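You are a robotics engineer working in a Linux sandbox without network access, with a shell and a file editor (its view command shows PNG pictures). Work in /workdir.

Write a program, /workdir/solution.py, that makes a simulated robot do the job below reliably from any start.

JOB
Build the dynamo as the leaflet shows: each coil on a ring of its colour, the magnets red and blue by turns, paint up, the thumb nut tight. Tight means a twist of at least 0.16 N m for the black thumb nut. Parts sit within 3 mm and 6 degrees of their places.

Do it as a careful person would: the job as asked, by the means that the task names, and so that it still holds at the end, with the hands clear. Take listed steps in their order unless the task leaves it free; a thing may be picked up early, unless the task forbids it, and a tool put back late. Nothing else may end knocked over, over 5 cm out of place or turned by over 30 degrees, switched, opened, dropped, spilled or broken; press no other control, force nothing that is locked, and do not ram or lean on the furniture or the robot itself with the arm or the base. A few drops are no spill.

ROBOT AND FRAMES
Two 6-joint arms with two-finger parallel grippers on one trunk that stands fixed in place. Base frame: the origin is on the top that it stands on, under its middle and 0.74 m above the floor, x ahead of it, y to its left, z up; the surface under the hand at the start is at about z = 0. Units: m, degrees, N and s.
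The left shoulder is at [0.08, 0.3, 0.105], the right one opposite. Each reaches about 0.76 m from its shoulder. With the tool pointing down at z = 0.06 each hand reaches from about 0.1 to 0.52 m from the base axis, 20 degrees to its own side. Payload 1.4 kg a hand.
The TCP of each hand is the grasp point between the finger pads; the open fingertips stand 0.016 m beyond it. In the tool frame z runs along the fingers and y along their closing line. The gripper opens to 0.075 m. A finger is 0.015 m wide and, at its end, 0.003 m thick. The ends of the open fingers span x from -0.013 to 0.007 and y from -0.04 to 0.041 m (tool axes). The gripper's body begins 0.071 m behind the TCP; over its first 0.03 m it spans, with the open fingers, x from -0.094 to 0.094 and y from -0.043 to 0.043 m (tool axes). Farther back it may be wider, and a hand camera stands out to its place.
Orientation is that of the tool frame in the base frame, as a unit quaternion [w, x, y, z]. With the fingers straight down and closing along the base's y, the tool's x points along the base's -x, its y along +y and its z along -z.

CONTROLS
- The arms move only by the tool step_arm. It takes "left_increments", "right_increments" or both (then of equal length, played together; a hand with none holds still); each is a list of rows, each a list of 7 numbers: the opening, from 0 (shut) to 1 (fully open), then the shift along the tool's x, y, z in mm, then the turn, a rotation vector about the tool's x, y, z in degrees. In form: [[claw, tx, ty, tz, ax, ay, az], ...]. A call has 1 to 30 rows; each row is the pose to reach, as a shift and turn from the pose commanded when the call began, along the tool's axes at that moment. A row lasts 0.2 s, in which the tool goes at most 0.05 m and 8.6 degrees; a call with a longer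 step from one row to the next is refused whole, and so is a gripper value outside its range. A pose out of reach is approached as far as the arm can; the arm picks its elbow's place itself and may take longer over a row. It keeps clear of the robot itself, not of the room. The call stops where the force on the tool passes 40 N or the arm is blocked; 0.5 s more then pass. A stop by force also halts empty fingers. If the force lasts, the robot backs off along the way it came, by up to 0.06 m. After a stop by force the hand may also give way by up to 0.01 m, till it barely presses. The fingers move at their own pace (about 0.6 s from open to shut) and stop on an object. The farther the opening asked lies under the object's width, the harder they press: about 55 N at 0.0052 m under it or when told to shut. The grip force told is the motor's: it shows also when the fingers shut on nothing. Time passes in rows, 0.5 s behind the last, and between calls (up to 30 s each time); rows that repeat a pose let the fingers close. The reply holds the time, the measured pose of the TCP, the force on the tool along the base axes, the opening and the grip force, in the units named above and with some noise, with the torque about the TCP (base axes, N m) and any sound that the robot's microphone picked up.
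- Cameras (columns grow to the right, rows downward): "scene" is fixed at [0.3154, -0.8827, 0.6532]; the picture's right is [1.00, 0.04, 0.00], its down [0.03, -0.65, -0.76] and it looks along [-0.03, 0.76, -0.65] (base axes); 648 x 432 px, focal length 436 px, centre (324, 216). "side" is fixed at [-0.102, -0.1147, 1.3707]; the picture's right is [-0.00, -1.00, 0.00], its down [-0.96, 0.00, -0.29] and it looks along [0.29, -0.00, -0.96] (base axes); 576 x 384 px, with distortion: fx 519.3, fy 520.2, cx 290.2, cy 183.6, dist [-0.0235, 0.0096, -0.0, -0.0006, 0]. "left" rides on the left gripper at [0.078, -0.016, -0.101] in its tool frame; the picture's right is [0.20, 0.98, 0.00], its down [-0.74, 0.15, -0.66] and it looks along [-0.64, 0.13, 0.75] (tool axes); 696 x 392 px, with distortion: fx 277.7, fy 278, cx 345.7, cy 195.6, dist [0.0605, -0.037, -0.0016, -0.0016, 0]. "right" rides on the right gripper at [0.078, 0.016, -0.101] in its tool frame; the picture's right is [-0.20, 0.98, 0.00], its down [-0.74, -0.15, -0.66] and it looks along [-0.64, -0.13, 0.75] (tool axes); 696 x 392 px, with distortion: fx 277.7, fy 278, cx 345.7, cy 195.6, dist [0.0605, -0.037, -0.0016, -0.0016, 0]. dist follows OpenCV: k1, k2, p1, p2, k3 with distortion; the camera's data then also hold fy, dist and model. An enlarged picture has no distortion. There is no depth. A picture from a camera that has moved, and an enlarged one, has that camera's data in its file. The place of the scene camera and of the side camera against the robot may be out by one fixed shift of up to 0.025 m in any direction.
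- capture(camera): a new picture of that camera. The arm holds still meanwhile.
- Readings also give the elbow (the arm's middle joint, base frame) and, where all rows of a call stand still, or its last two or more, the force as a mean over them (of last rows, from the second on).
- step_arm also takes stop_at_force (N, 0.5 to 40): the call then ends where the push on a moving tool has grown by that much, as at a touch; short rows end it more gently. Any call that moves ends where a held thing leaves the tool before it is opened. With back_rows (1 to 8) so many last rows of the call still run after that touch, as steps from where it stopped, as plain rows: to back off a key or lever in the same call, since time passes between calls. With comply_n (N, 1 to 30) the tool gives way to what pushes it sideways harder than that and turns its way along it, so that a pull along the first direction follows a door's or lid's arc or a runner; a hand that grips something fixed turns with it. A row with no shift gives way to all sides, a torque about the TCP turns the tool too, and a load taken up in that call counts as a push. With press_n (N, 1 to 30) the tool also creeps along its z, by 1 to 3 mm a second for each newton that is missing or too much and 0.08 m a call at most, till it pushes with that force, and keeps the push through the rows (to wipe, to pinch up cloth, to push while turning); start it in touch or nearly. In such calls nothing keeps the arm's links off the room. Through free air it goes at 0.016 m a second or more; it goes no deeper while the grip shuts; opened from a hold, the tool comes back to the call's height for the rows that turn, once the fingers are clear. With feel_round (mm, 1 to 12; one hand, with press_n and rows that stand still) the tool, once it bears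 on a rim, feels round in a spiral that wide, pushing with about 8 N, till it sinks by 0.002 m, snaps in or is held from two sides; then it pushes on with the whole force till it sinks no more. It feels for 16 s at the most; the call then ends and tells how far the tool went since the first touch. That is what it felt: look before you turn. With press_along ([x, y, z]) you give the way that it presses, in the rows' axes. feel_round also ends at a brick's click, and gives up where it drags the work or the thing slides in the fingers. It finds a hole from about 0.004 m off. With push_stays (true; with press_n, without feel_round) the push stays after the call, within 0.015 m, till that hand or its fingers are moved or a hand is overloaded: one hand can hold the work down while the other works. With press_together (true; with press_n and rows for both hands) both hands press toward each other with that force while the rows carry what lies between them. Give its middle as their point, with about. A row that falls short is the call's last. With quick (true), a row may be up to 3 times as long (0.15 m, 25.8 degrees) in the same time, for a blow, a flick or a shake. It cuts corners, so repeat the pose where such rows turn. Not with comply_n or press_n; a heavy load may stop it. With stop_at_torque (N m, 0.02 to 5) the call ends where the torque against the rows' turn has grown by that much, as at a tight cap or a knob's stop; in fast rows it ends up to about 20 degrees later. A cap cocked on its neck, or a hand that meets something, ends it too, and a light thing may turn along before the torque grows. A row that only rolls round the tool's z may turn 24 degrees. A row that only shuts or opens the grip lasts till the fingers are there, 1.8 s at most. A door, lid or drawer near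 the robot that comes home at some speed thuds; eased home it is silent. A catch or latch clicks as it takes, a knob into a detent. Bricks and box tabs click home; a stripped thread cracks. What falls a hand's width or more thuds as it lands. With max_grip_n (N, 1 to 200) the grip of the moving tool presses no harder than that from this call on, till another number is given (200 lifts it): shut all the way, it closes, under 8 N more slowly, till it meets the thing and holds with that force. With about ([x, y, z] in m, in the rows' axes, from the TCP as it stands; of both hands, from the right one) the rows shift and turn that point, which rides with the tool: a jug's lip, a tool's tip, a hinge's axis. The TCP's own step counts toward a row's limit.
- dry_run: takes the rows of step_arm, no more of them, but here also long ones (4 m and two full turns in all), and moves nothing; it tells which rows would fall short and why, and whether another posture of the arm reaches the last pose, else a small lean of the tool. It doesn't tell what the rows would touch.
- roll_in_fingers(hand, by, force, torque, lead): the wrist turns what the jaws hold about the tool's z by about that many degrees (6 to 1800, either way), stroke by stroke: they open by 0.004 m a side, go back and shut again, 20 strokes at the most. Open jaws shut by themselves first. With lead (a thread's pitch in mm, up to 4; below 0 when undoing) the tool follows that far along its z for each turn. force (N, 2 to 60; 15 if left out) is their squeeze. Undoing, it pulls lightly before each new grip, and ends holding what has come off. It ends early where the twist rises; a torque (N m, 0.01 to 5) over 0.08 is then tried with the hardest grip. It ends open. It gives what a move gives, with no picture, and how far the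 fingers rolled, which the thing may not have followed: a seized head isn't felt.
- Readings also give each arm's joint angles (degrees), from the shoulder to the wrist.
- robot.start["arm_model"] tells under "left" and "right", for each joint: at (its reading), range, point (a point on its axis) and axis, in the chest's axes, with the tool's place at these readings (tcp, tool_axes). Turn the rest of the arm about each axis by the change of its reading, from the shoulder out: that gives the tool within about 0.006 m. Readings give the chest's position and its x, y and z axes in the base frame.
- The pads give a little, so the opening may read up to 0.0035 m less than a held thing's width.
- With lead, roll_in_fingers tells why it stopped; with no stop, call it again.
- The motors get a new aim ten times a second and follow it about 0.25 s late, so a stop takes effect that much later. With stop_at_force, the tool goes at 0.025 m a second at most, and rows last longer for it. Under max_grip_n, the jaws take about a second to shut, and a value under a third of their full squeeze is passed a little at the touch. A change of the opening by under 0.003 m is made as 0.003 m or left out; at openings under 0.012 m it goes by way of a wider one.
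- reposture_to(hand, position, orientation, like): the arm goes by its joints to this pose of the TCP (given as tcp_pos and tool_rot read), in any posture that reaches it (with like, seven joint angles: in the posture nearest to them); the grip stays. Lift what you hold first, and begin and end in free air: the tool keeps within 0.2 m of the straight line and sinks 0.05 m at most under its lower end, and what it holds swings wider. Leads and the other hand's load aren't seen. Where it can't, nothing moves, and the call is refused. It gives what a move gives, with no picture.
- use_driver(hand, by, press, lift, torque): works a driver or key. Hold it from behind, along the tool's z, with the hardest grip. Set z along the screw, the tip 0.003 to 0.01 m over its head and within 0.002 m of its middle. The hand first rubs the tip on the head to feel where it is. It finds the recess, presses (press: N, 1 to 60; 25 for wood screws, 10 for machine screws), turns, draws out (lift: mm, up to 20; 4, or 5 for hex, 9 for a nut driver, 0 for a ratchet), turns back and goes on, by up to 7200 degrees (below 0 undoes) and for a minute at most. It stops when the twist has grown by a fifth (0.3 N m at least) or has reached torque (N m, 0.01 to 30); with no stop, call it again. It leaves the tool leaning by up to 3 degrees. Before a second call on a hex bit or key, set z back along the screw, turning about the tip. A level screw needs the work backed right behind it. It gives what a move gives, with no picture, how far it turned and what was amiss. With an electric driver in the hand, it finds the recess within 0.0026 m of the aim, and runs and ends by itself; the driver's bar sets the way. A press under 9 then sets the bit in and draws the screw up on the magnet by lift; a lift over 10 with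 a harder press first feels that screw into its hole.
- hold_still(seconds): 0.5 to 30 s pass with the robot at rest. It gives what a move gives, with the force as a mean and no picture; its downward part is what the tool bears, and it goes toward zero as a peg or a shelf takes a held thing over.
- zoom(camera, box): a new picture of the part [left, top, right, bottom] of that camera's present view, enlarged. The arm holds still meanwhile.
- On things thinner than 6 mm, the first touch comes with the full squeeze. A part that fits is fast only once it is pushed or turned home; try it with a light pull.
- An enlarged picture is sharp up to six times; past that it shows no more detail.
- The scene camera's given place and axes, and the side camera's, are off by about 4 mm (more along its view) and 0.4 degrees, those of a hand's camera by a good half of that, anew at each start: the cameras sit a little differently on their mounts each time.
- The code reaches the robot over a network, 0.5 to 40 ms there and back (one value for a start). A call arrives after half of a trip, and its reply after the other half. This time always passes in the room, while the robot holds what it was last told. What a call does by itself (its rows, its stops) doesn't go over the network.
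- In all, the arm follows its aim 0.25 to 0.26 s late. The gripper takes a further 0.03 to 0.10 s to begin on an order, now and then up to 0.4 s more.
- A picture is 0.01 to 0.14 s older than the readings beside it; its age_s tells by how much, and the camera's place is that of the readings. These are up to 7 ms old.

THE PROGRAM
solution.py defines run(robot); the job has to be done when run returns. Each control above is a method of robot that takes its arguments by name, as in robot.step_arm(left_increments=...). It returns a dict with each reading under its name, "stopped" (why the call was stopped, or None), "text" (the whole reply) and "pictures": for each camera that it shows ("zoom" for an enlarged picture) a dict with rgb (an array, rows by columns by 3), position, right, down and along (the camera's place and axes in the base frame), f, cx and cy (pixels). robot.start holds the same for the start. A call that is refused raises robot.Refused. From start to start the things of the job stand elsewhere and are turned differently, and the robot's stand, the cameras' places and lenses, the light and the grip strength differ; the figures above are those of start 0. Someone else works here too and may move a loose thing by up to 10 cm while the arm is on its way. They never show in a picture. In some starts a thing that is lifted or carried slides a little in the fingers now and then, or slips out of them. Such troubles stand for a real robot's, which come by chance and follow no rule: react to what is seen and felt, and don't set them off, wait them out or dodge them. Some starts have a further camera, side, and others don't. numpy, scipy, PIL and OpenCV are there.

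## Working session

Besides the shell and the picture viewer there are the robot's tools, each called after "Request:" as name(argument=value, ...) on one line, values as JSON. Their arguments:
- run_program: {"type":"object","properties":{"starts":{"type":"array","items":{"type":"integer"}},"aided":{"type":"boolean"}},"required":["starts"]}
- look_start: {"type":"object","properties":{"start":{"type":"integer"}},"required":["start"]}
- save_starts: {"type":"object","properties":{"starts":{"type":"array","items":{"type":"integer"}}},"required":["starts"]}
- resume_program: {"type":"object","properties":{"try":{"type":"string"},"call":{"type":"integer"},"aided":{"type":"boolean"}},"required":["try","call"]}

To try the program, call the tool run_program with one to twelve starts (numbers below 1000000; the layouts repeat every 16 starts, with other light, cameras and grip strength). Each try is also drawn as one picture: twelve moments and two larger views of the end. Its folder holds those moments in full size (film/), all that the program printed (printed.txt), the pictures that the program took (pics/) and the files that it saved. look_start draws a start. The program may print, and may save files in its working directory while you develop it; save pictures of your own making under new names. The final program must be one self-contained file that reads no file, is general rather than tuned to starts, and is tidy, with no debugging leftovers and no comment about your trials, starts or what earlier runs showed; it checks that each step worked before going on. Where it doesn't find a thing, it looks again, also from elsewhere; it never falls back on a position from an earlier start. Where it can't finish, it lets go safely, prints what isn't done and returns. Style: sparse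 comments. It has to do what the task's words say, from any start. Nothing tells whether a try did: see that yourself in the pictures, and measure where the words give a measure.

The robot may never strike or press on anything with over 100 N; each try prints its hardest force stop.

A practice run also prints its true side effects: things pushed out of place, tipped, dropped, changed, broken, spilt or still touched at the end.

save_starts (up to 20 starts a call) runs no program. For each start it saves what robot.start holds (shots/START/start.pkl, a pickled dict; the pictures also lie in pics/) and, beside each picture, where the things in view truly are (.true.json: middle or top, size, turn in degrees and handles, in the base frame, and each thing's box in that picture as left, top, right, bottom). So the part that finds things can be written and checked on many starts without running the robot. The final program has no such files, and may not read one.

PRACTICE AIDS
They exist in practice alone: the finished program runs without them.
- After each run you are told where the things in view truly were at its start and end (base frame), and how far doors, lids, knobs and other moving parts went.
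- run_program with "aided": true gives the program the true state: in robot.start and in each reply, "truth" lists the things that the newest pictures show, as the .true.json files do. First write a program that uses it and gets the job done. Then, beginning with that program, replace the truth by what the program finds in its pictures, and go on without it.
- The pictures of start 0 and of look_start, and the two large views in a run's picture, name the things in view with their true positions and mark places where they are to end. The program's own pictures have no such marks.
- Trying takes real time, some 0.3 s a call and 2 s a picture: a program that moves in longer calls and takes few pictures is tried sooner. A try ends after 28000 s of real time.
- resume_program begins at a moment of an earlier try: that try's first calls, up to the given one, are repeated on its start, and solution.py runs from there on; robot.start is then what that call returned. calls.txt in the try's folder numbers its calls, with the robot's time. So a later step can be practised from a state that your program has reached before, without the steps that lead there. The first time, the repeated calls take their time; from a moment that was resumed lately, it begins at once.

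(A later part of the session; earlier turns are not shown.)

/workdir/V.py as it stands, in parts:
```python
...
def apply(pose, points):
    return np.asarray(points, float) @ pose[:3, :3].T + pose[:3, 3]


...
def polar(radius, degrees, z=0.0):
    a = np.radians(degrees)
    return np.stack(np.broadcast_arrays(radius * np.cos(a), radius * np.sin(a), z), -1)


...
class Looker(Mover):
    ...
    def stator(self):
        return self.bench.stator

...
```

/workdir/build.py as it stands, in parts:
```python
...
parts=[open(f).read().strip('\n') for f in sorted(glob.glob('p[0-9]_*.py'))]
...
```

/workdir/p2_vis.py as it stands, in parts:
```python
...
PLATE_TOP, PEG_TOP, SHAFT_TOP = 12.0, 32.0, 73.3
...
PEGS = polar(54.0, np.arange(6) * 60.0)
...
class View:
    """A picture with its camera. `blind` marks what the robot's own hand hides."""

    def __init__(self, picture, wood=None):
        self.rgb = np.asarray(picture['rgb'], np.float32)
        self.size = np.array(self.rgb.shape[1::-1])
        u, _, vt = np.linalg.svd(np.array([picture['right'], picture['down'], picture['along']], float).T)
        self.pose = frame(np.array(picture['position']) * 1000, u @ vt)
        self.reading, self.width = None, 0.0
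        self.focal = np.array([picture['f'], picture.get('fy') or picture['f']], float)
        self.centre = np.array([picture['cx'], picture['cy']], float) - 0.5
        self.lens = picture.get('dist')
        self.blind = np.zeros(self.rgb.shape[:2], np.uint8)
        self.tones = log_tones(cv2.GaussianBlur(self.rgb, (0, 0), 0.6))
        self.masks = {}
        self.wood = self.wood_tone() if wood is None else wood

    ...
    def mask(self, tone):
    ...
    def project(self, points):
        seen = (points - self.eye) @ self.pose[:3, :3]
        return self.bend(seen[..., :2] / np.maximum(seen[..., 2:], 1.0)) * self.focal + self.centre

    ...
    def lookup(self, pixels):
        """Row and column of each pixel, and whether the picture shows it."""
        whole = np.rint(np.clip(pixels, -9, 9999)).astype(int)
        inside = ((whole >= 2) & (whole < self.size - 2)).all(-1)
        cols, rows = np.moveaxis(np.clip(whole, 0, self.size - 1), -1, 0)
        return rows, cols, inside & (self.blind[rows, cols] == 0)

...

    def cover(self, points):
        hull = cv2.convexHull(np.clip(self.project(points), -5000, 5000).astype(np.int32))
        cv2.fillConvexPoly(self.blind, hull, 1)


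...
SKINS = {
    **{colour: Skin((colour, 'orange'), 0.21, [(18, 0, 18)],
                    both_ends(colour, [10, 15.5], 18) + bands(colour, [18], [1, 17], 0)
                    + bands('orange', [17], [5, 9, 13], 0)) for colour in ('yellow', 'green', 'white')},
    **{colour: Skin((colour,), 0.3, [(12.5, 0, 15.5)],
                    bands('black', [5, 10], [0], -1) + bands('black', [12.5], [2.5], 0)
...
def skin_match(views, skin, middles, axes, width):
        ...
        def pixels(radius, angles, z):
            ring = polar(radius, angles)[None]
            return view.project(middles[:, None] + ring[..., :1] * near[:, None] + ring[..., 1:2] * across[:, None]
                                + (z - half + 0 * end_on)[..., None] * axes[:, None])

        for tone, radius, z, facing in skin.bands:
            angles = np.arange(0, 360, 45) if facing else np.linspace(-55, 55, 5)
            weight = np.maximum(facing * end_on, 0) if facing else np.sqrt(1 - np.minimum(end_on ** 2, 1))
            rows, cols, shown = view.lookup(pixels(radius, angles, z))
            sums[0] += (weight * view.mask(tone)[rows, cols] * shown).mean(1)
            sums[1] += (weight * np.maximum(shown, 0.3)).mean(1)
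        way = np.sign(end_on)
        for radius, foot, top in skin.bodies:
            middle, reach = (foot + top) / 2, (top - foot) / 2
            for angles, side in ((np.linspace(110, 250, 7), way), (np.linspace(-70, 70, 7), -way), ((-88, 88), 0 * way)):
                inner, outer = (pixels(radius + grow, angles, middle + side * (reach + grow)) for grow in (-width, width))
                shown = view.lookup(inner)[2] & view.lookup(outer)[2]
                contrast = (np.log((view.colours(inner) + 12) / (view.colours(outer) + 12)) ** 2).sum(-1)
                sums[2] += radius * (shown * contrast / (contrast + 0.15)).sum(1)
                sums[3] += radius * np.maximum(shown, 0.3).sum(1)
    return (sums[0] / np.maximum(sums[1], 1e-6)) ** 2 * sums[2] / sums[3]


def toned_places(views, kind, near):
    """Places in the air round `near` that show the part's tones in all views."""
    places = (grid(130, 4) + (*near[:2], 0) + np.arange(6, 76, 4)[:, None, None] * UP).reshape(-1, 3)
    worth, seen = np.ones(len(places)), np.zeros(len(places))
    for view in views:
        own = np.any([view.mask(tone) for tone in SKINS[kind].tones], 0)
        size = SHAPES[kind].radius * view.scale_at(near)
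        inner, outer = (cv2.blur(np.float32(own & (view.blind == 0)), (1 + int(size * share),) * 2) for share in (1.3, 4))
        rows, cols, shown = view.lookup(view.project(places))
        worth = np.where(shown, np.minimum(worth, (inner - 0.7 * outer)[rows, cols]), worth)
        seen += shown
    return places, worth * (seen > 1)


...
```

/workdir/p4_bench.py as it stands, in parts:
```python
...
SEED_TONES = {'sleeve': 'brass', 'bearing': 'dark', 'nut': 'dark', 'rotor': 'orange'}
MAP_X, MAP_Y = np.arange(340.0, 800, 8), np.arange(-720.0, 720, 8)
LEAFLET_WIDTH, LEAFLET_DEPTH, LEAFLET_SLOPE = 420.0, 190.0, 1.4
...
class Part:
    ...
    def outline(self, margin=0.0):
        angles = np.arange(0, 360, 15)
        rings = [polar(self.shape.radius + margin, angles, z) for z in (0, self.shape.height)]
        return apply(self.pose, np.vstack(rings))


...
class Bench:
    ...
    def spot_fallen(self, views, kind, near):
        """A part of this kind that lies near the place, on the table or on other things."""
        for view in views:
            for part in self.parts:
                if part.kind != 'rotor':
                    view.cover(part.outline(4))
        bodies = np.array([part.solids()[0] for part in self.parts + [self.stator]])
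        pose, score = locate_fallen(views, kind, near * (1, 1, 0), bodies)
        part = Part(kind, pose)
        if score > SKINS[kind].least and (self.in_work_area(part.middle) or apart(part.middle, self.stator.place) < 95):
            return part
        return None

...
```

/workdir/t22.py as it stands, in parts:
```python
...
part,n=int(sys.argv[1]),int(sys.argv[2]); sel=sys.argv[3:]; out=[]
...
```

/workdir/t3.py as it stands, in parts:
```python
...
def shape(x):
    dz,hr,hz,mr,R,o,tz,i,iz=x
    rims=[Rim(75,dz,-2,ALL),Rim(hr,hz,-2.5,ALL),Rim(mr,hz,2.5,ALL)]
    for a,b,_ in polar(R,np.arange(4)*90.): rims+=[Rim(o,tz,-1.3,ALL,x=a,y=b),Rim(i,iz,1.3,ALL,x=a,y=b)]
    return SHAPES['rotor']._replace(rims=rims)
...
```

```bash
cd /workdir && cat p7_job.py; cat dev.py; cat build.py
```

```text
# Where a part belongs on another, the height at which it starts to go in, and how far above its
# place the fingers have to let it go.
Seat = namedtuple('Seat', 'on place entry short', defaults=(0.0,))
ROTOR_FOOT, NUT_FOOT = 36.0, 64.0
# The thread's pitch, and twists in N m. A reading of TIGHT leaves 0.16 well covered after the wrist's friction.
PITCH, SNUG, TIGHT = 1.5, 0.08, 0.27
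GRIP_FORCE, PUSH_FORCE = 30.0, 14.0
HOVER, AIM = 5.0, 0.7


class Job(Looker):
    def __init__(self, robot):
        super().__init__(robot)
        self.rescues = []
        self.nut_tight = False

    def pick(self, arm, part, lean, near_roll):
        hold = HOLDS[part.kind]
        rise = max(solid.top for solid in part.solids()) - part.place[2] - hold.bite + 12
        arm.opening = hold.width + 13
        for _ in range(4):
            _, grasp = self.best_grasp(arm, part.place, part, lean, near_roll=near_roll)
            if grasp is None:
                raise Trouble(f'there is no way to take the {part.kind}')
            self.travel(arm, raised(grasp, rise))
            arm.find_fingertips()
            before = part.place
            self.close_look(arm, part)
            if apart(before, part.place) < 7:
                break
        self.close_on(arm, part, frame(part.place - before) @ grasp, rise)
        self.look_in_hand(arm)

    def close_on(self, arm, part, grasp, rise):
        arm.follow([arm.within_reach(raised(grasp, rise - 6)), raised(grasp, 2)], 15.0, stop_at_force=22)
        if arm.stopped and arm.tool[2, 3] > grasp[2, 3] + 4:
            raise self.dead_end(arm, grasp, f'the fingers met something beside the {part.kind}')
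        arm.settle(grasp)
        arm.grip(0.0, GRIP_FORCE)
        if not -4.5 < arm.width - HOLDS[part.kind].width < 1.5:
            raise self.dead_end(arm, grasp, f'the fingers missed the {part.kind}')
        arm.take(part)

    def let_go(self, arm):
        part = arm.load
        arm.load = None
        part.put(part.pose)
        arm.grip(HOLDS[part.kind].width + 10)
        arm.follow([arm.within_reach(raised(arm.tool, 32))], 20.0)

    def plan(self, part, seat):
        """The arm and the lean with which the part can be both taken and mounted, and the hand's pose at the seat."""
        options = []
        for lean in HOLDS[part.kind].leans:
            for arm in self.arms:
                if part.kind == 'nut' and arm is not self.builder and apart(arm.base, seat.on.place) > 395:
                    continue
                there, place = self.best_grasp(arm, apply(seat.on.pose, seat.place), part, lean,
                                               seat.entry - seat.place[2] + HOVER + 1)
                if place is not None:
                    here, _ = self.best_grasp(arm, part.place, part, lean)
                    options.append((here + there + lean / 4, arm, lean, place))
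            options.sort(key=lambda option: option[0])
            if options and options[0][0] < 3 + lean / 4:
                break
        return options[0][1:] if options and options[0][0] < 14 else None

    def free_place(self, arm, part, lean, rolls=ROLLS):
        """A spot where the arm nearer to the stator takes the part with ease, and this hand's pose there."""
        options = []
        for spot in self.bench.free_spots(part, [self.builder, self.builder, arm]):
            cost, down = self.best_grasp(arm, spot, part, lean, rolls=rolls)
            cost += self.best_grasp(self.builder, spot, part, 0)[0] + len(options) / 10
            if cost < np.inf:
                options.append((cost, spot, down))
            if cost < 2:
                break
        return min(options, key=lambda option: option[0])[1:] if options else None

    def set_down(self, arm, spot, down):
        """Lowers the held part to the table, upright or not, and lets go."""
        part = arm.load
        if angle(down[:3, :3] @ part.local[:3, 2], UP) < 12:
            down = carrying(part, down, frame(spot))
        change = frame(axes=down[:3, :3]) @ inverse(arm.tool)
        lowest = np.append(apply(change, part.middle)[:2], apply(change, part.outline())[:, 2].min())
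        down = frame(spot - lowest, down[:3, :3])
        self.travel(arm, raised(down, 14))
        arm.follow([raised(down, -3)], 5.0, stop_at_force=PUSH_FORCE)
        arm.check_hold()
        self.let_go(arm)
        if angle(part.pose[:3, 2], UP) < 12:
            part.put(level(part.pose, 0))
        else:
            self.bench.lose(part)

    def hand_over(self, part):
        options = []
        for lean in (0, 10, -12, 20, -22, 30, -32, 38):
            options += [(self.best_grasp(arm, part.place, part, lean)[0] + abs(lean) / 5, arm, lean)
                        for arm in self.arms]
            cost, arm, lean = min(options, key=lambda option: option[0])
            if cost < 5:
                break
        place = self.free_place(arm, part, lean) if cost < np.inf else None
        if place is None:
            self.bench.lose(part)
            raise Trouble(f'the {part.kind} is out of reach')
        self.pick(arm, part, lean, arm.stance(place[1])[3])
        self.set_down(arm, *place)

    def turn_over(self, part):
        """Takes a fallen part from where it lies and puts it on the table, upright or nearer to that."""
        place_for = lru_cache(None)(lambda arm, lean: self.free_place(arm, part, lean, SIDEWAYS))
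        for _, arm, grasp, lean in self.turnovers(part):
            if place_for(arm, lean) and self.crowding(arm, grasp) < 10:
                break
        else:
            raise Trouble(f'there is no way to take the fallen {part.kind}')
        arm.opening = HOLDS[part.kind].width + 16
        self.travel(arm, raised(grasp, 38))
        self.close_on(arm, part, grasp, 38)
        self.bench.parts.append(part)
        self.set_down(arm, *place_for(arm, lean))

    def recover(self, kind):
        """Searches for a missing part, and stands it up if it has fallen."""
        while kind in self.bench.missing():
            for place in self.clues(kind):
                fallen = self.examine(kind, place)
                self.bench.suspect = None
                if kind not in self.bench.missing():
                    return
                if fallen and self.worth_a_try(fallen):
                    self.turn_over(fallen)
                    break
            else:
                return

    def worth_a_try(self, fallen):
        tries = [place for kind, place in self.rescues if kind == fallen.kind]
        self.rescues.append((fallen.kind, fallen.middle))
        return len(tries) < 12 and sum(apart(place, fallen.middle) < 4 for place in tries) < 2

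    def fetch(self, kind, seat):
        """Takes a part of this kind into a hand that can mount it; gives the arm and its pose at the seat."""
        self.recover(kind)
        if not self.bench.loose(kind):
            raise GiveUp(f'the {kind} was not found')
        part = min(self.bench.loose(kind), key=lambda part: apart(part.place, self.stator.place))
        plan = self.plan(part, seat)
        if plan is None:
            self.hand_over(part)
            plan = self.plan(part, seat)
        if plan is None:
            raise Trouble(f'there is no way to mount the {kind}')
        arm, lean, tool = plan
        if kind == 'rotor':
            self.rehearse(arm, seat, tool)
        self.pick(arm, part, lean, arm.stance(tool)[3])
        return arm, tool

    def rehearse(self, arm, seat, tool):
        """Sights the seat with the empty hand, from where the part will be lined up."""
        tool = arm.within_reach(raised(tool, seat.entry - seat.place[2] + HOVER))
        arm.opening = FULL_WIDTH
        self.travel(arm, tool)
        for _ in range(2):
            arm.creep(tool)
            self.sight(arm, seat.on)

    def line_up(self, arm, seat):
        """Centres the held part just over its seat; gives the seat's pose as the hand sees it."""
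        part = arm.load
        height = seat.entry - seat.place[2] + HOVER
        for count in range(8):
            target = self.seat_pose(arm, part.kind, seat)
            miss = (inverse(target) @ part.pose)[:3, 3] - UP * height
            tilt = angle(target[:3, 2], part.pose[:3, 2])
            if tilt > 11:
                raise Trouble(f'the {part.kind} has tilted in the fingers')
            if count and np.hypot(*miss[:2]) < AIM + 0.07 * count and tilt < 1.2 and abs(miss[2]) < 3:
                break
            goal = target @ frame(UP * height + (miss * 0.15 if count else 0))
            arm.creep(carrying(part, arm.tool, goal if tilt > 0.8 else frame(goal[:3, 3], part.pose[:3, :3])))
        return target

    def insert(self, arm, seat, tool):
        part = arm.load
        over = raised(seat.on.pose @ frame(seat.place), seat.entry - seat.place[2] + HOVER + 4)
        self.travel(arm, carrying(part, tool, over))
        self.look_in_hand(arm)
        if not any(self.push_in(arm, seat, self.line_up(arm, seat), attempt > 0) for attempt in range(3)):
            raise Trouble(f'the {part.kind} does not go in')
        if part.kind == 'nut':
            # A first turn, so that the thread holds the nut when the fingers open.
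            centre = arm.tool[:3, 3]
            arm.follow([arm.upright(centre, arm.roll_range(centre)[0])])

    def push_in(self, arm, seat, target, feel):
        """Lowers the held part into its seat; tells whether it went in."""
        part = arm.load
        up = target[:3, 2]

        def height():
            return (part.place - target[:3, 3]) @ up

        def over(mm):
            return frame(target[:3, 3] + up * mm - part.place) @ arm.tool

        entry = seat.entry - seat.place[2]
        arm.follow([over(height() - 1.5), over(seat.short - 3)], 5.0, stop_at_force=PUSH_FORCE)
        arm.check_hold()
        if height() > seat.short + 2 and (feel or part.kind == 'rotor'):
            arm.stay(2, press_n=8, feel_round=4, press_along=(arm.tool[:3, :3].T @ -up).tolist())
            arm.follow([raised(arm.tool, seat.short - 3 - height())], 5.0, stop_at_force=PUSH_FORCE)
            arm.check_hold()
        if height() < max(seat.short + 2, entry - 7) and (part.kind != 'rotor' or height() < 3):
            return True
        arm.follow([raised(arm.tool, entry + HOVER + 2 - height())], 10.0)
        arm.check_hold()
        return False

    def tamp(self, arm, kind, seat):
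        """Presses on a part that stands too high in its seat, with a fingertip on either side of its axis."""
        sample = Part(kind, seat.on.pose @ frame(seat.place))
        top = max(solid.top for solid in sample.solids()) - sample.place[2]
        axes = between(arm.tool[:3, 2], -UP) @ arm.tool[:3, :3]

        def pressing(target, height):
            return arm.within_reach(frame(target[:3, 3] + UP * (top + TIP + height), axes))

        arm.opening = HOLDS[kind].straddle
        height = seat.entry - seat.place[2] - top + 6 if kind in ('bearing', 'sleeve') else 14
        self.travel(arm, pressing(sample.pose, height))
        for _ in range(2):
            target = self.seat_pose(arm, kind, seat, True)
            arm.creep(pressing(target, height))
        arm.follow([pressing(target, -3)], 5.0, stop_at_force=PUSH_FORCE)
        arm.follow([pressing(target, height + 4)], 15.0)
        arm.grip(50.0)

    def screw_down(self, arm, seat, height):
        """Runs the nut down in quick, light strokes, then tightens it slowly with a hard grip."""
        lift = UP * (TIP + 6)
        centre = apply(seat.on.pose, seat.place) + lift
        low, high = arm.roll_range(centre)
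        arm.opening = 43.0
        self.travel(arm, arm.upright(centre + UP * 20, np.clip(arm.stance(arm.tool)[3], low, high)))
        to_go, snug, self.nut_tight = (height + 3) / PITCH * 360, False, False
        while to_go > -300 and not self.nut_tight:
            slow = snug or to_go <= 0
            first = min(high, 20) if slow else high
            arm.follow([arm.upright(np.append(centre[:2], arm.tool[2, 3]), first)])
            centre = self.seat_pose(arm, 'nut', seat, True)[:3, 3] + lift
            arm.follow([arm.upright(centre, first)], 10.0, stop_at_force=PUSH_FORCE)
            arm.grip(0.0, 60 if slow else 10)
            if abs(arm.width - 31) > 3.5:
                raise Trouble('the nut is not on the shaft')
            if slow:
                self.nut_tight = self.tighten(arm, min(first - low, 44))
                snug = arm.torque[2] > 2 * SNUG
            else:
                arm.twist(centre, low, stop_at_torque=SNUG)
                snug = arm.stopped is not None
            to_go -= max(first - arm.stance(arm.tool)[3], 20)
            arm.grip(43.0)
        arm.follow([arm.within_reach(raised(arm.tool, 32))], 20.0)
        if not self.nut_tight:
            raise Trouble('the nut does not get tight')

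    @staticmethod
    def tighten(arm, degrees):
        """Turns the gripped nut in small steps; tells whether two in a row met the full twist."""
        before = 0.0
        for _ in range(int(degrees // 4)):
            arm.send([[0, 0, 0, 0, 0, 0, roll] for roll in (2, 4, 4)])
            if min(before, arm.torque[2]) > TIGHT:
                return True
            before = arm.torque[2]
        return False

    def seated(self, arm, kind, seat):
        """The pose of the part that sits in the seat, or None. One that sticks is pressed home."""
        play = 2 if kind == 'rotor' else 1
        for _ in range(3):
            pose = self.see_in_seat(arm, kind, seat)
            if pose is None or apart(pose[:3, 3], (0, 0)) > 3.5 * play:
                return None
            if pose[2, 3] < 2 * play and angle(pose[:3, 2], UP) < 3 and (kind != 'nut' or self.nut_tight):
                return seat.on.pose @ frame(seat.place, level(pose)[:3, :3])
            if kind == 'nut':
                self.screw_down(arm, seat, pose[2, 3])
            else:
                self.tamp(arm, kind, seat)
        return None

    def free_hand(self):
        """Lifts the working hand clear, and sets down what it still holds."""
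        arm = min(self.arms, key=lambda arm: arm.parked)
        arm.stay()
        if arm.load is not None and not arm.holds():
            self.bench.lose(arm.load)
            arm.load = None
        if arm.load is None:
            arm.grip(arm.width + 12)
        aside = frame(self.bench.sidestep(arm.tool[:3, 3])) @ arm.tool
        arm.follow([aside, arm.within_reach(raised(aside, max(100 - aside[2, 3], 15)))], 20.0)
        if arm.load is not None:
            lean = np.clip(-np.degrees(np.arcsin(arm.load.local[0, 2])), LEANS[0], LEANS[-1])
            place = self.free_place(arm, arm.load, lean) or self.free_place(arm, arm.load, 0)
            if place is None:
                raise GiveUp(f'there is no free place for the {arm.load.kind}')
            self.set_down(arm, *place)

    def mount(self, kind, seat):
        tried, self.dead_ends = False, []
        for attempt in range(8):
            try:
                pose = None
                if attempt:
                    self.free_hand()
                if tried:
                    arm = self.builder
                    self.look_over(arm, seat.on.place, 45 * (attempt % 3 - 1))
                    pose = self.seated(arm, kind, seat)
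                if pose is None:
                    arm, tool = self.fetch(kind, seat)
                    tried, part = True, arm.load
                    self.insert(arm, seat, tool)
                    self.let_go(arm)
                    self.bench.lose(part)
                    if kind == 'rotor':
                        self.look_over(arm, seat.on.place)
                    pose = self.seated(arm, kind, seat)
                if pose is not None:
                    return self.bench.add(kind, pose, seat.on)
            except Trouble as trouble:
                print(f'Trying again: {trouble}.')
        raise GiveUp(f'the {kind} could not be mounted')

    def persist(self, step, *arguments):
        for attempt in range(3):
            try:
                if attempt:
                    self.free_hand()
                return step(*arguments)
            except Trouble as trouble:
                print(f'Trying again: {trouble}.')
        raise GiveUp('the arms do not get about')

    def build(self):
        self.persist(self.survey)
        for kind in STOCK:
            self.persist(self.recover, kind)
        for peg, colour in zip(*linear_sum_assignment(-np.tile(self.ring_votes, 2))):
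            self.mount(COILS[colour % 3], Seat(self.stator, PEGS[peg] + UP * PLATE_TOP, PEG_TOP))
        self.mount('sleeve', Seat(self.stator, UP * PLATE_TOP, SHAFT_TOP))
        self.mount('bearing', Seat(self.stator, UP * ROTOR_FOOT, SHAFT_TOP))
        rotor = self.mount('rotor', Seat(self.stator, UP * ROTOR_FOOT, SHAFT_TOP))
        self.mount('bearing', Seat(rotor, UP * 19, SHAFT_TOP - ROTOR_FOOT, 5.0))
        # Opposite pockets in turn, to keep the rotor in balance.
        for index in (0, 2, 1, 3):
            self.mount(MAGNETS[index % 2], Seat(rotor, POCKETS[index] + UP * DISC_TOP, POCKET_TOP))
        self.mount('nut', Seat(rotor, UP * (NUT_FOOT - ROTOR_FOOT), SHAFT_TOP - ROTOR_FOOT, 7.6))

    def left_to_do(self):
        mounted = [part.kind for part in self.bench.parts if isinstance(part.on, Part)]
        return ', '.join(f'{count - mounted.count(kind)} {kind}' + ' coil' * (kind in COILS) + ' magnet' * (kind in MAGNETS)
                         for kind, count in STOCK.items() if mounted.count(kind) < count)

    def clear_hands(self):
        for attempt in range(3):
            try:
                if attempt or self.left_to_do():
                    self.free_hand()
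                for arm in self.arms:
                    self.park(arm)
                return
            except (Trouble, GiveUp) as trouble:
                print(f'While clearing the hands: {trouble}.')


def run(robot):
    job = Job(robot)
    try:
        job.build()
        print('The dynamo is built.')
    except GiveUp as reason:
        print(f'Not finished, as {reason}. Not mounted: {job.left_to_do()}.')
    finally:
        job.clear_hands()
# ---- development logger (not part of the final program)
import pickle as _pk, time as _tm, traceback as _tb
_LOG, _REC, _N = [], [], [0]
np.set_printoptions(precision=2, suppress=True, linewidth=200)
def say(*a):
    _LOG.append(f'[{_N[0]}] ' + ' '.join(str(np.round(x, 2)) if isinstance(x, (float, np.floating, np.ndarray)) else str(x) for x in a))
class _Rec:
    def __init__(s, robot):
        s._r = robot; s.start = robot.start; s.Refused = robot.Refused
    def __getattr__(s, name):
        f = getattr(s._r, name)
        def call(**kw):
            t = _tm.time()
            try: r = f(**kw)
            except s._r.Refused as e:
                say('REFUSED', name, e); _REC.append((name, kw, str(e))); raise
            _N[0] += 1
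            _REC.append((name, kw, {k: ({c: {**p, 'rgb': cv2.imencode('.webp', np.asarray(p['rgb']), [cv2.IMWRITE_WEBP_QUALITY, 101])[1]} for c, p in v.items()} if k == 'pictures' else v) for k, v in r.items()}))
            if name not in ('capture', 'zoom', 'dry_run'):
                h = kw.get('hand') or ('left' if 'left_increments' in kw else 'right'); rows = kw.get(h + '_increments') or [[0] * 7]
                say('   ', name[:4], h[0], len(rows), np.array(rows[-1]), {k: (np.round(v, 2).tolist()) for k, v in kw.items() if 'incre' not in k and k != 'hand'} or '', '->', np.array(r[h + '_tcp_pos']) * 1000, 'F', np.array(r[h + '_ft_force']), 'w', r[h + '_grip_width'] * 1000, *(('T', np.array(r[h + '_wrist_torque'])) if 'stop_at_torque' in kw or kw.get('max_grip_n') in (10, 60) or rows[-1][1:] == [0, 0, 0, 0, 0, 4] else ()), 't', r['clock'], r['stopped'] or '',
                    ' | '.join(l for l in r['text'].split('\n') if l != r['stopped'] and not l.startswith(("left_", "right_", "chest", "clock", "left joints", "right joints"))))
            return r
        return call
_run = run
_print = print
def print(*a): say('PRINT', *a); _P.append(' '.join(map(str, a)).replace('Trying again: the ', '')[:28])
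_P = []
def run(robot):
    try: _run(robot if getattr(robot, 'replay', 0) is True else _Rec(robot))
    except Exception as e: _print("CRASH", repr(e)); say(_tb.format_exc())
    finally:
        _print('|'.join(_P))
        if getattr(robot, 'replay', 0) is not True:
            open('log.txt', 'w').write('\n'.join(_LOG) + '\n'); _pk.dump((robot.start, _REC), open('rec.pkl', 'wb'))
def _d(p): return f'{np.round(p[:3,3],2)} tilt {np.round(np.degrees(turn_of(between(UP,p[:3,2])))[:2],2)} yaw {bearing_of(p[:3,0]):.1f}'
def _n(x):
    if isinstance(x, Arm): return x.name
    if isinstance(x, Part): return f'{x.kind}@{np.round(x.place, 1)}'
    if isinstance(x, Seat): return f'seat({x.on.kind},{np.round(x.place)})'
    if isinstance(x, np.ndarray) and x.shape == (4, 4): return _d(x)
    if isinstance(x, Fit): return f'fit({_d(x.pose)} q {x.quality:.2f}/{x.support:.2f} n {x.count})'
    if isinstance(x, (tuple, list)): return '(' + ', '.join(_n(y) for y in x[:6]) + ')'
    if isinstance(x, (float, np.floating)): return f'{x:.2f}'
    if isinstance(x, View): return 'view'
    return str(x)
_FITS = []
def _best(n0): return [_n(max(_FITS[n0:], key=lambda x: (x[0], len(x[2].rims), x[3].quality + x[3].support))[3])] if len(_FITS) > n0 else []
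def _watch(cls, name, before=False, extra=None):
    f = getattr(cls, name, None)
    if f is None: return
    def g(self, *a, **k):
        if before: say('>>', name, *map(_n, a))
        n0 = len(_FITS)
        try: r = f(self, *a, **k)
        except (Trouble, GiveUp) as e:
            if not hasattr(e, 'said'): say('!!', name, type(e).__name__, e, *(_best(n0) if not before else ()))
            e.said = 1; raise
        if not before or r is not None or extra: say('<<', name, *([] if before else map(_n, a)), *(('=', _n(r)) if r is not None else ()), *(_best(n0) if not before else ()), *(extra(self, *a) if extra else ()))
        return r
    setattr(cls, name, g)
_fit = fit
def fit(view, shape, pose, reaches, slack=(8.0, 5.0), solids=()):
    r = _fit(view, shape, pose, reaches, slack, solids)
    _FITS.append((_N[0], view if _KEEP else None, shape, r, pose, solids, view.blind.copy() if _KEEP else None)); return r
_KEEP = False
for _x in 'mount pick hand_over push_in screw_down free_hand rescue examine set_down tamp turn_over'.split(): _watch(Job, _x, True)
_watch(Job, 'survey', True, lambda s: ['\n  '.join(_n(p) + f' {p.doubt:.1f}' for p in s.bench.parts), 'missing', s.bench.missing(), s.bench.front[::8], [np.degrees(a.offsets) for a in s.arms], s.stator.place, [a.tips_found for a in s.arms]])
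_sight = Job.sight
def _sight2(s, a, w, *r):
    n0 = len(_FITS)
    try: p = _sight(s, a, w, *r)
    except Trouble as e: say('!! sight', e, *_best(n0)); e.said = 1; raise
    f = max([x[3] for x in _FITS[n0:] if x[2] is w.shape], key=lambda f: f.quality)
    say('<< sight', w.kind, _d(p), f'q {f.quality:.2f} n {f.count} moved', np.linalg.norm((f.pose - p)[:3, 3]), *(['held', _d(inverse(p) @ a.load.pose)[:-9]] if a.load else [])); return p
Job.sight = _sight2
_watch(Job, 'close_look'); _watch(Job, 'see_in_seat'); _watch(Job, 'plan')
_watch(Job, 'look_in_hand', False, lambda s, a, *r: ['local', a.load.local[:3, 3], np.degrees(a.load.local[:2, 2])] if a.load else [])
import sys,glob
parts=[open(f).read().strip('\n') for f in sorted(glob.glob('p[0-9]_*.py'))]
base='\n\n\n'.join(parts)+'\n'
open('V.py','w').write(base)
open('solution.py','w').write(base+''.join('\n\n'+open(f).read() for f in sys.argv[1:]))
```

```bash
cd /workdir && cat t22.py exl.py t17.sh t21.py; ls ex | wc -l; ls ex | tr '\n' ' '; cat x_slip.py
```

```text
# run spot_fallen (current V.py) over the examples; positives are listed with a rough true middle
import sys,time; from exl import *
POS={'49.226':(324,-86,8),'49.235':(323,-87,8),'49.332':(389,-317,33),'49.409':(315,-119,12),'50.117':(261,138,14),'50.168':(206,77,29),'50.268':0,'50.394':0,'51.202':(392,68,6),'52.262':(401,42,10),'52.321':(348,-31,37),
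'53.162':(249,171,15),'54.214':(436,27,7),'54.223':(433,26,9),'54.247':(180,76,7),'54.395':0,'54.497':0,'54.524':0,'54.627':0,'56.73':(388,9,19),'56.106':(388,9,19),'56.157':(351,32,22),'56.339':(351,32,22),'56.409':(351,32,22),'56.574':(351,32,22),
'56.769':(220,44,10),'56.779':(220,44,10),'56.841':(338,-100,40),'57.186':(235,-138,29),'57.453':0,'59.260':(493,109,8),'59.269':(493,109,8),'60.50':(305,-61,22),'60.56':(305,-61,22),'60.82':(270,28,9),'60.333':(290,-100,21),'60.474':(290,-100,21),
'61.225':(261,116,8),'61.234':(261,116,8),'61.297':0,'61.495':0,'62.154':(308,67,29),'62.274':0,'62.360':0}
part,n=int(sys.argv[1]),int(sys.argv[2]); sel=sys.argv[3:]; out=[]
lf=V.locate_fallen; last=[None]
def hook(*a): last[0]=lf(*a); return last[0]
V.locate_fallen=hook
E=[e for e in examples() if not sel or e['tag'][4:] in sel or e['kind'] in sel or ('pos' in sel and e['tag'][4:] in POS) or ('neg' in sel and e['tag'][4:] not in POS and e['old'] is None)]
for i,e in enumerate(E):
    if i%n!=part: continue
    views=[mk(c) for c in e['views']]; t0=time.time(); B=bench(e); r=B.spot_fallen(views,e['kind'],e['near']); pose,score=last[0]; q=Part(e['kind'],pose); t=e['tag'][4:]
    err=f' e{np.linalg.norm(q.middle-POS[t]):.0f}' if POS.get(t) else ''
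    tag=f"{t} {e['kind']} {'+' if t in POS else '-'} s{score:.2f} {'ACC' if r else 'rej'} t{angle(pose[:3,2],UP):.0f} {q.middle.round().astype(int).tolist()}{err}"
    out.append((i,np.hstack([draw(v,e['kind'],pose,125) for v in views]),tag,time.time()-t0))
pickle.dump(out,open(f'v/o{part}.pk','wb'))
import pickle,glob,numpy as np,cv2,V
from V import *
from t16 import crop
from lm import montage
np.set_printoptions(precision=1,suppress=True,linewidth=200)
class A:
    def __init__(s,b): s.base=b
def mk(c):
    rgb=cv2.imdecode(c['rgb'],1)
    v=V.View(dict(rgb=rgb,right=[1,0,0],down=[0,1,0],along=[0,0,1],position=[0,0,0],f=1,cx=0,cy=0),c['wood'])
    v.pose,v.focal,v.centre,v.lens=c['pose'],c['focal'],c['centre'],c['lens']; v.blind=np.unpackbits(c['blind']).reshape(rgb.shape[:2]); return v
def examples():
    for f in sorted(glob.glob('ex/0*.pkl')):
        for e in pickle.load(open(f,'rb')): yield e
def bench(e):
    B=Bench([A(b) for b in e['bases']]); B.stator=Part('stator',e['stator']); B.front=e['front']
    for k,p,m in e['parts']:
        if m: B.add(k,p,B.stator)
        else: B.parts.append(Part(k,p))
    return B
def draw(v,kind,pose,size=130):
    sk=SKINS[kind]; half=max(t for _,_,t in sk.bodies)/2; im,M=crop(v,apply(pose,UP*half),40 if kind!='rotor' else 105,size)
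    for r,f,t in sk.bodies:
        for z,col in((f,(0,255,255)),(t,(255,0,255))):
            for p in v.project(apply(pose,polar(r,np.arange(0,360,15),z)))@M[:,:2].T+M[:,2]: cv2.circle(im,tuple(np.rint(p).astype(int).tolist()),0,col)
    return im
if __name__=='__main__':
    for e in examples():
        o=e['old']; print(e['tag'],e['kind'],'near',e['near'][:2].round(),'st',e['stator'][:2,3].round(),'mounted',sum(m for k,p,m in e['parts']),'old',None if o is None else (Part(e['kind'],o).middle.round(),round(angle(o[:3,2],UP))))
export OMP_NUM_THREADS=1
python3 ${T:-t17.py} 0 2 $@ & python3 ${T:-t17.py} 1 2 $@; wait
python3 -c "
import pickle; from lm import montage
o=sorted(pickle.load(open('v/o0.pk','rb'))+pickle.load(open('v/o1.pk','rb')),key=lambda x:x[0]); print(len(o),max(x[3] for x in o))
montage([x[1] for x in o],'v/a.png',4,1,[x[2] for x in o])"
import sys; from exl import *
sel=sys.argv[3:]; ims=[];tags=[]; mm=float(sys.argv[1]); px=int(sys.argv[2])
for e in examples():
    if e['tag'][4:] in sel:
        ims.append(np.hstack([crop(mk(c),e['near']*(1,1,0)+UP*20,mm,px)[0] for c in e['views']])); tags.append(f"{e['tag']} {e['kind']}")
montage(ims,'v/a.png',2,1,tags)
14
017_start49.pkl 017_start50.pkl 017_start51.pkl 017_start52.pkl 017_start53.pkl 017_start54.pkl 017_start56.pkl 017_start57.pkl 017_start59.pkl 017_start60.pkl 017_start61.pkl 017_start62.pkl a.log b.log # dev: let parts fall during the carry, unknown to the program
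_ins0 = Job.insert
_DONE = []
def _ins1(J, arm, seat, tool):
    part = arm.load
    if not hasattr(J, 'rng'): J.rng = np.random.default_rng(int(J.stator.place[1] * 1e6) % 99991)
    rng = J.rng
    if len(_DONE) < 4 and _DONE.count(part.kind) < 1 and rng.random() < (0.17 if part.kind in COILS else 0.4):
        _DONE.append(part.kind)
        goal = apply(seat.on.pose, seat.place)
        spot = part.place + (goal - part.place) * rng.uniform(0.35, 0.95)
        near = apart(spot, J.stator.place) - part.shape.radius
        spot[2] = 20 + (85 if near < 30 else 65 if near < 110 else 45)
        lean = rng.uniform(0, 25)
        pose = frame(spot, pointing_down(bearing_of(spot - arm.base) + rng.uniform(-40, 40), lean))
        J.travel(arm, pose)
        say('SLIP', part.kind, part.middle, 'lean', lean)
        _P.append(f'*{part.kind}')
        arm.grip(arm.width + 12); arm.grip(0.0)
        arm.check_hold()
    return _ins0(J, arm, seat, tool)
Job.insert = _ins1
```

```bash
cd /workdir && cat t17.py t16.py mkex.py; ls runs; du -sh runs; df -h /workdir | tail -1
```

```text
import sys,time,pickle; from t16 import *; from lm import montage
from V import *
np.set_printoptions(precision=1,suppress=True)
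part=int(sys.argv[1]); nparts=int(sys.argv[2]); sel=sys.argv[3:]; out=[]
def draw(v,kind,pose,size=130):
    sk=SKINS[kind]; half=max(t for _,_,t in sk.bodies)/2; im,M=crop(v,apply(pose,UP*half),34 if kind!='rotor' else 105,size)
    for r,f,t in sk.bodies:
        for z,col in((f,(0,255,255)),(t,(255,0,255))):
            for p in v.project(apply(pose,polar(r,np.arange(0,360,15),z)))@M[:,:2].T+M[:,2]: cv2.circle(im,tuple(np.rint(p).astype(int).tolist()),0,col)
    return im
for i,d in enumerate(drops()):
    if i%nparts!=part or sel and not any(s in(d['tag'],d['kind']) for s in sel): continue
    views=[d['mk'](c) for c in d['views'] if not c['zoom']]; t0=time.time()
    known=[Part(k,p) for k,p in d['parts']]
    for v in views:
        for k in known:
            if k.shape.radius<30: v.cover(k.outline(1))
    pose,score=locate_fallen(views,d['kind'],d['near']*(1,1,0),np.array([k.solids()[0] for k in known])); q=Part(d['kind'],pose); P=[]
    tag=f"{d['tag']} {d['kind']} s{score:.2f} t{angle(pose[:3,2],UP):.0f} z{q.middle[2]:.0f}"
    print(tag,q.middle,'| truth',d['place'],d['tilt'],f'{time.time()-t0:.1f}s') if sel else 0
    out.append((i,np.hstack([draw(v,d['kind'],pose) for v in views]),tag,time.time()-t0))
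pickle.dump(out,open(f'v/o{part}.pk','wb'))
import pickle,glob,rec,sys,numpy as np,V,cv2
def drops(pat='014*'):
    for f in sorted(glob.glob(f'runs/{pat}/drops.pkl')):
        run=f.split('/')[1]; R=rec.load(run)[1]; R=[r for r in R if not isinstance(r[2],str)]
        for i,d in enumerate(pickle.load(open(f,'rb'))):
            def mk(c,R=R):
                rgb=rec.pic(R[c['call']-1][2])['rgb']
                v=V.View(dict(rgb=rgb,right=[1,0,0],down=[0,1,0],along=[0,0,1],position=[0,0,0],f=1,cx=0,cy=0),c['wood'])
                v.pose,v.focal,v.centre,v.lens=c['pose'],c['focal'],c['centre'],c['lens']; v.blind=np.unpackbits(c['blind']).reshape(rgb.shape[:2]); return v
            yield dict(d,tag=f"{run[9:]}.{i}",mk=mk)
def crop(v,place,mm=40,size=150):
    p=v.project(place); h=mm*v.scale_at(place); M=np.array([[size/2/h,0,size/2-p[0]*size/2/h],[0,size/2/h,size/2-p[1]*size/2/h]])
    return cv2.warpAffine(np.clip(v.rgb,0,255).astype(np.uint8),M,(size,size),flags=cv2.INTER_LINEAR),M
if __name__=='__main__':
    from lm import montage
    ims=[];tags=[]
    for d in drops():
        if d['place'] is None: continue
        Z=[c for c in d['views'] if c['zoom']]
        ims.append(np.hstack([crop(d['mk'](c),d['place'],40 if d['kind']!='rotor' else 110,140)[0] for c in (Z*3)[:3]])); tags.append(f"{d['tag']} {d['kind']} t{d['tilt']} z{d['place'][2]:.0f}")
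    montage(ims,'v/a.png',4,1,tags)
# dump every spot_fallen call of a recorded run
import sys,rec,pickle,numpy as np,cv2
for d in sys.argv[1:]:
    G={'__name__':'sol'}; exec(compile(open(f'runs/{d}/solution.py').read(),'solution.py','exec'),G)
    R=rec.Replay(d); out=[]
    class N(list):
        def __getitem__(s,i): return R.i
    G['_N']=N(); sf=G['Bench'].spot_fallen
    def hook(B,views,kind,near):
        e=dict(tag=f'{d[:3]}_{d[9:]}.{R.i}',kind=kind,near=near.copy(),parts=[(p.kind,p.pose.copy(),p.on is not None) for p in B.parts],stator=B.stator.pose.copy(),front=B.front.copy(),
               offsets=[a.offsets.copy() for a in B.arms],bases=[a.base.copy() for a in B.arms],
               views=[dict(rgb=cv2.imencode('.png',v.rgb.astype(np.uint8))[1],pose=v.pose.copy(),focal=v.focal,centre=v.centre,lens=v.lens,blind=np.packbits(v.blind),wood=v.wood) for v in views])
        r=sf(B,views,kind,near); e['old']=None if r is None else r.pose.copy(); out.append(e); return r
    G['Bench'].spot_fallen=hook
    def stop(*a): raise rec.Done('nut')
    G['Job'].screw_down=stop
    try: G['run'](R)
    except rec.Done as e: print(d,'replay:',e,R.i,len(out),flush=True)
    pickle.dump(out,open(f'ex/{d}.pkl','wb'))
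002_start0
003_start0
004_start0
005_start10
005_start14
005_start6
006_start0
006_start1
006_start2
006_start3
006_start4
006_start5
006_start7
006_start8
007_start0
007_start6
007_start7
008_start0
008_start10
008_start3
008_start6
009_start2
010_start0
010_start10
010_start11
010_start13
010_start3
010_start6
011_start0
011_start16
011_start32
012_start0
012_start10
012_start12
012_start15
012_start6
012_start7
013_start1
013_start19
013_start2
013_start27
013_start28
013_start29
013_start30
013_start4
013_start5
013_start7
013_start8
013_start9
014_start0
014_start10
014_start11
014_start13
014_start15
014_start4
014_start6
014_start7
015_start19
015_start30
015_start33
015_start38
015_start39
015_start4
015_start40
015_start42
015_start47
015_start48
015_start5
015_start9
016_start38
017_start49
017_start50
017_start51
017_start52
017_start53
017_start54
017_start56
017_start57
017_start59
017_start60
017_start61
017_start62
018_start64
018_start65
018_start66
018_start67
018_start68
018_start69
018_start72
018_start73
018_start76
018_start77
018_start78
018_start79
019_start70
019_start71
019_start74
019_start75
019_start86
019_start87
019_start90
019_start91
019_start92
019_start93
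019_start94
019_start95
020_start1
020_start10
020_start12
020_start2
020_start4
020_start5
020_start8
020_start9
021_start1
021_start10
021_start12
021_start2
021_start4
021_start8
1.4G	runs
/dev/vda        252G  3.3G   78G   5% /
```

```bash
cd /workdir && mkdir -p bak/8 && cp p*.py bak/8/ && python3 build.py dev.py && python3 t21.py 75 300 50.268 54.395 54.524 56.157 57.453 61.297 61.495 62.274
```

```text
(no output)
```

View /workdir/v/a.png

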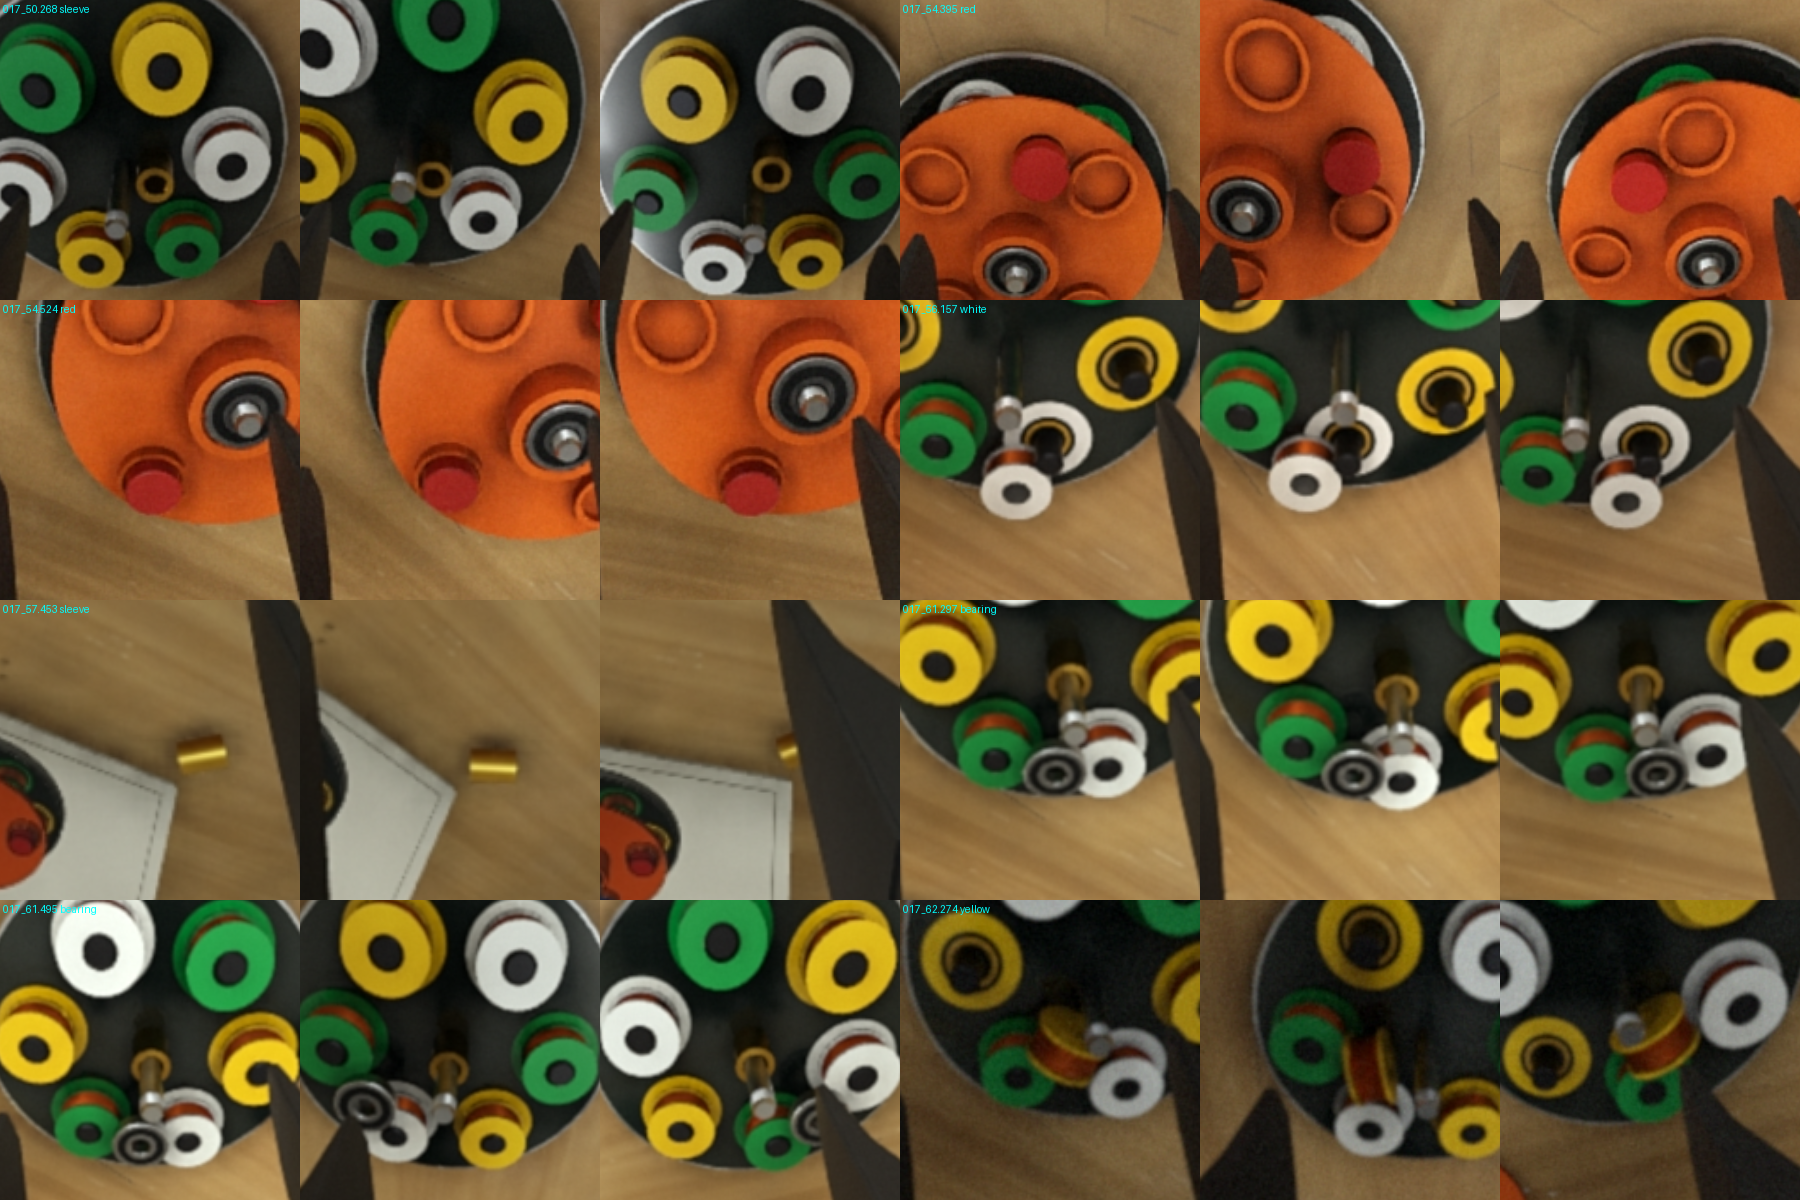

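```bash
cd /workdir && python3 - <<'E'
import re
s=open('p2_vis.py').read()
s=s.replace('''    """A picture with its camera. `blind` marks what the robot's own hand hides."""''','''    """A picture with its camera. `blind` marks what the robot's own hand hides, `known` other parts."""''')
s=s.replace('''        self.blind = np.zeros(self.rgb.shape[:2], np.uint8)
''','''        self.blind, self.known = np.zeros((2, *self.rgb.shape[:2]), np.uint8)
''')
s=s.replace('''    def cover(self, points):
        hull = cv2.convexHull(np.clip(self.project(points), -5000, 5000).astype(np.int32))
        cv2.fillConvexPoly(self.blind, hull, 1)
''','''    def silhouette(self, points):
        hull = cv2.convexHull(np.clip(self.project(points), -5000, 5000).astype(np.int32))
        return cv2.fillConvexPoly(np.zeros_like(self.blind), hull, 1)

    def cover(self, points):
        self.blind |= self.silhouette(points)

    def explain(self, points, tones):
        """Marks as known what shows one of the tones within the outline of the points."""
        toned = np.any([self.mask(tone) for tone in tones], 0)
        self.known |= cv2.dilate(self.silhouette(points) & toned, np.ones((3, 3), np.uint8))

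    def unexplained(self, pixels):
        rows, cols, shown = self.lookup(pixels)
        return rows, cols, shown & (self.known[rows, cols] == 0)
''')
s=s.replace('''            rows, cols, shown = view.lookup(pixels(radius, angles, z))
            sums[0]''','''            rows, cols, shown = view.unexplained(pixels(radius, angles, z))
            sums[0]''')
s=s.replace('''shown = view.lookup(inner)[2] & view.lookup(outer)[2]
                contrast = (np.log''','''shown = view.unexplained(inner)[2] & view.lookup(outer)[2]
                contrast = (np.log''')
s=s.replace('''own = np.any([view.mask(tone) for tone in SKINS[kind].tones], 0)
''','''own = np.any([view.mask(tone) for tone in SKINS[kind].tones], 0) & (view.blind | view.known == 0)
''').replace("np.float32(own & (view.blind == 0))","np.float32(own)")
open('p2_vis.py','w').write(s)
s=open('p4_bench.py').read()
s=s.replace('''            for part in self.parts:
                if part.kind != 'rotor':
                    view.cover(part.outline(4))
''','''            for part in self.parts:
                view.explain(part.outline(4), OWN_TONES[part.kind])
            for peg in PEGS:
                view.explain(apply(self.stator.pose, polar(25, np.arange(0, 360, 15), PLATE_TOP) + peg), ('paint', 'gold'))
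''')
s=s.replace('''MAP_X, MAP_Y =''','''OWN_TONES = {'yellow': ('gold', 'orange', 'dim'), 'green': ('green', 'orange', 'dim'), 'white': ('paper', 'orange', 'dim'),
             'red': ('red', 'dim'), 'blue': ('blue', 'dim'), 'sleeve': ('gold', 'dim'), 'bearing': ('steel', 'dim'),
             'nut': ('black', 'dim'), 'rotor': ('orange',)}
MAP_X, MAP_Y =''',1)
open('p4_bench.py','w').write(s)
E
python3 build.py dev.py; time T=t22.py bash t17.sh pos
```

```text
44 2.6757357120513916
real	0m40.526s
user	1m15.601s
sys	0m1.276s
```

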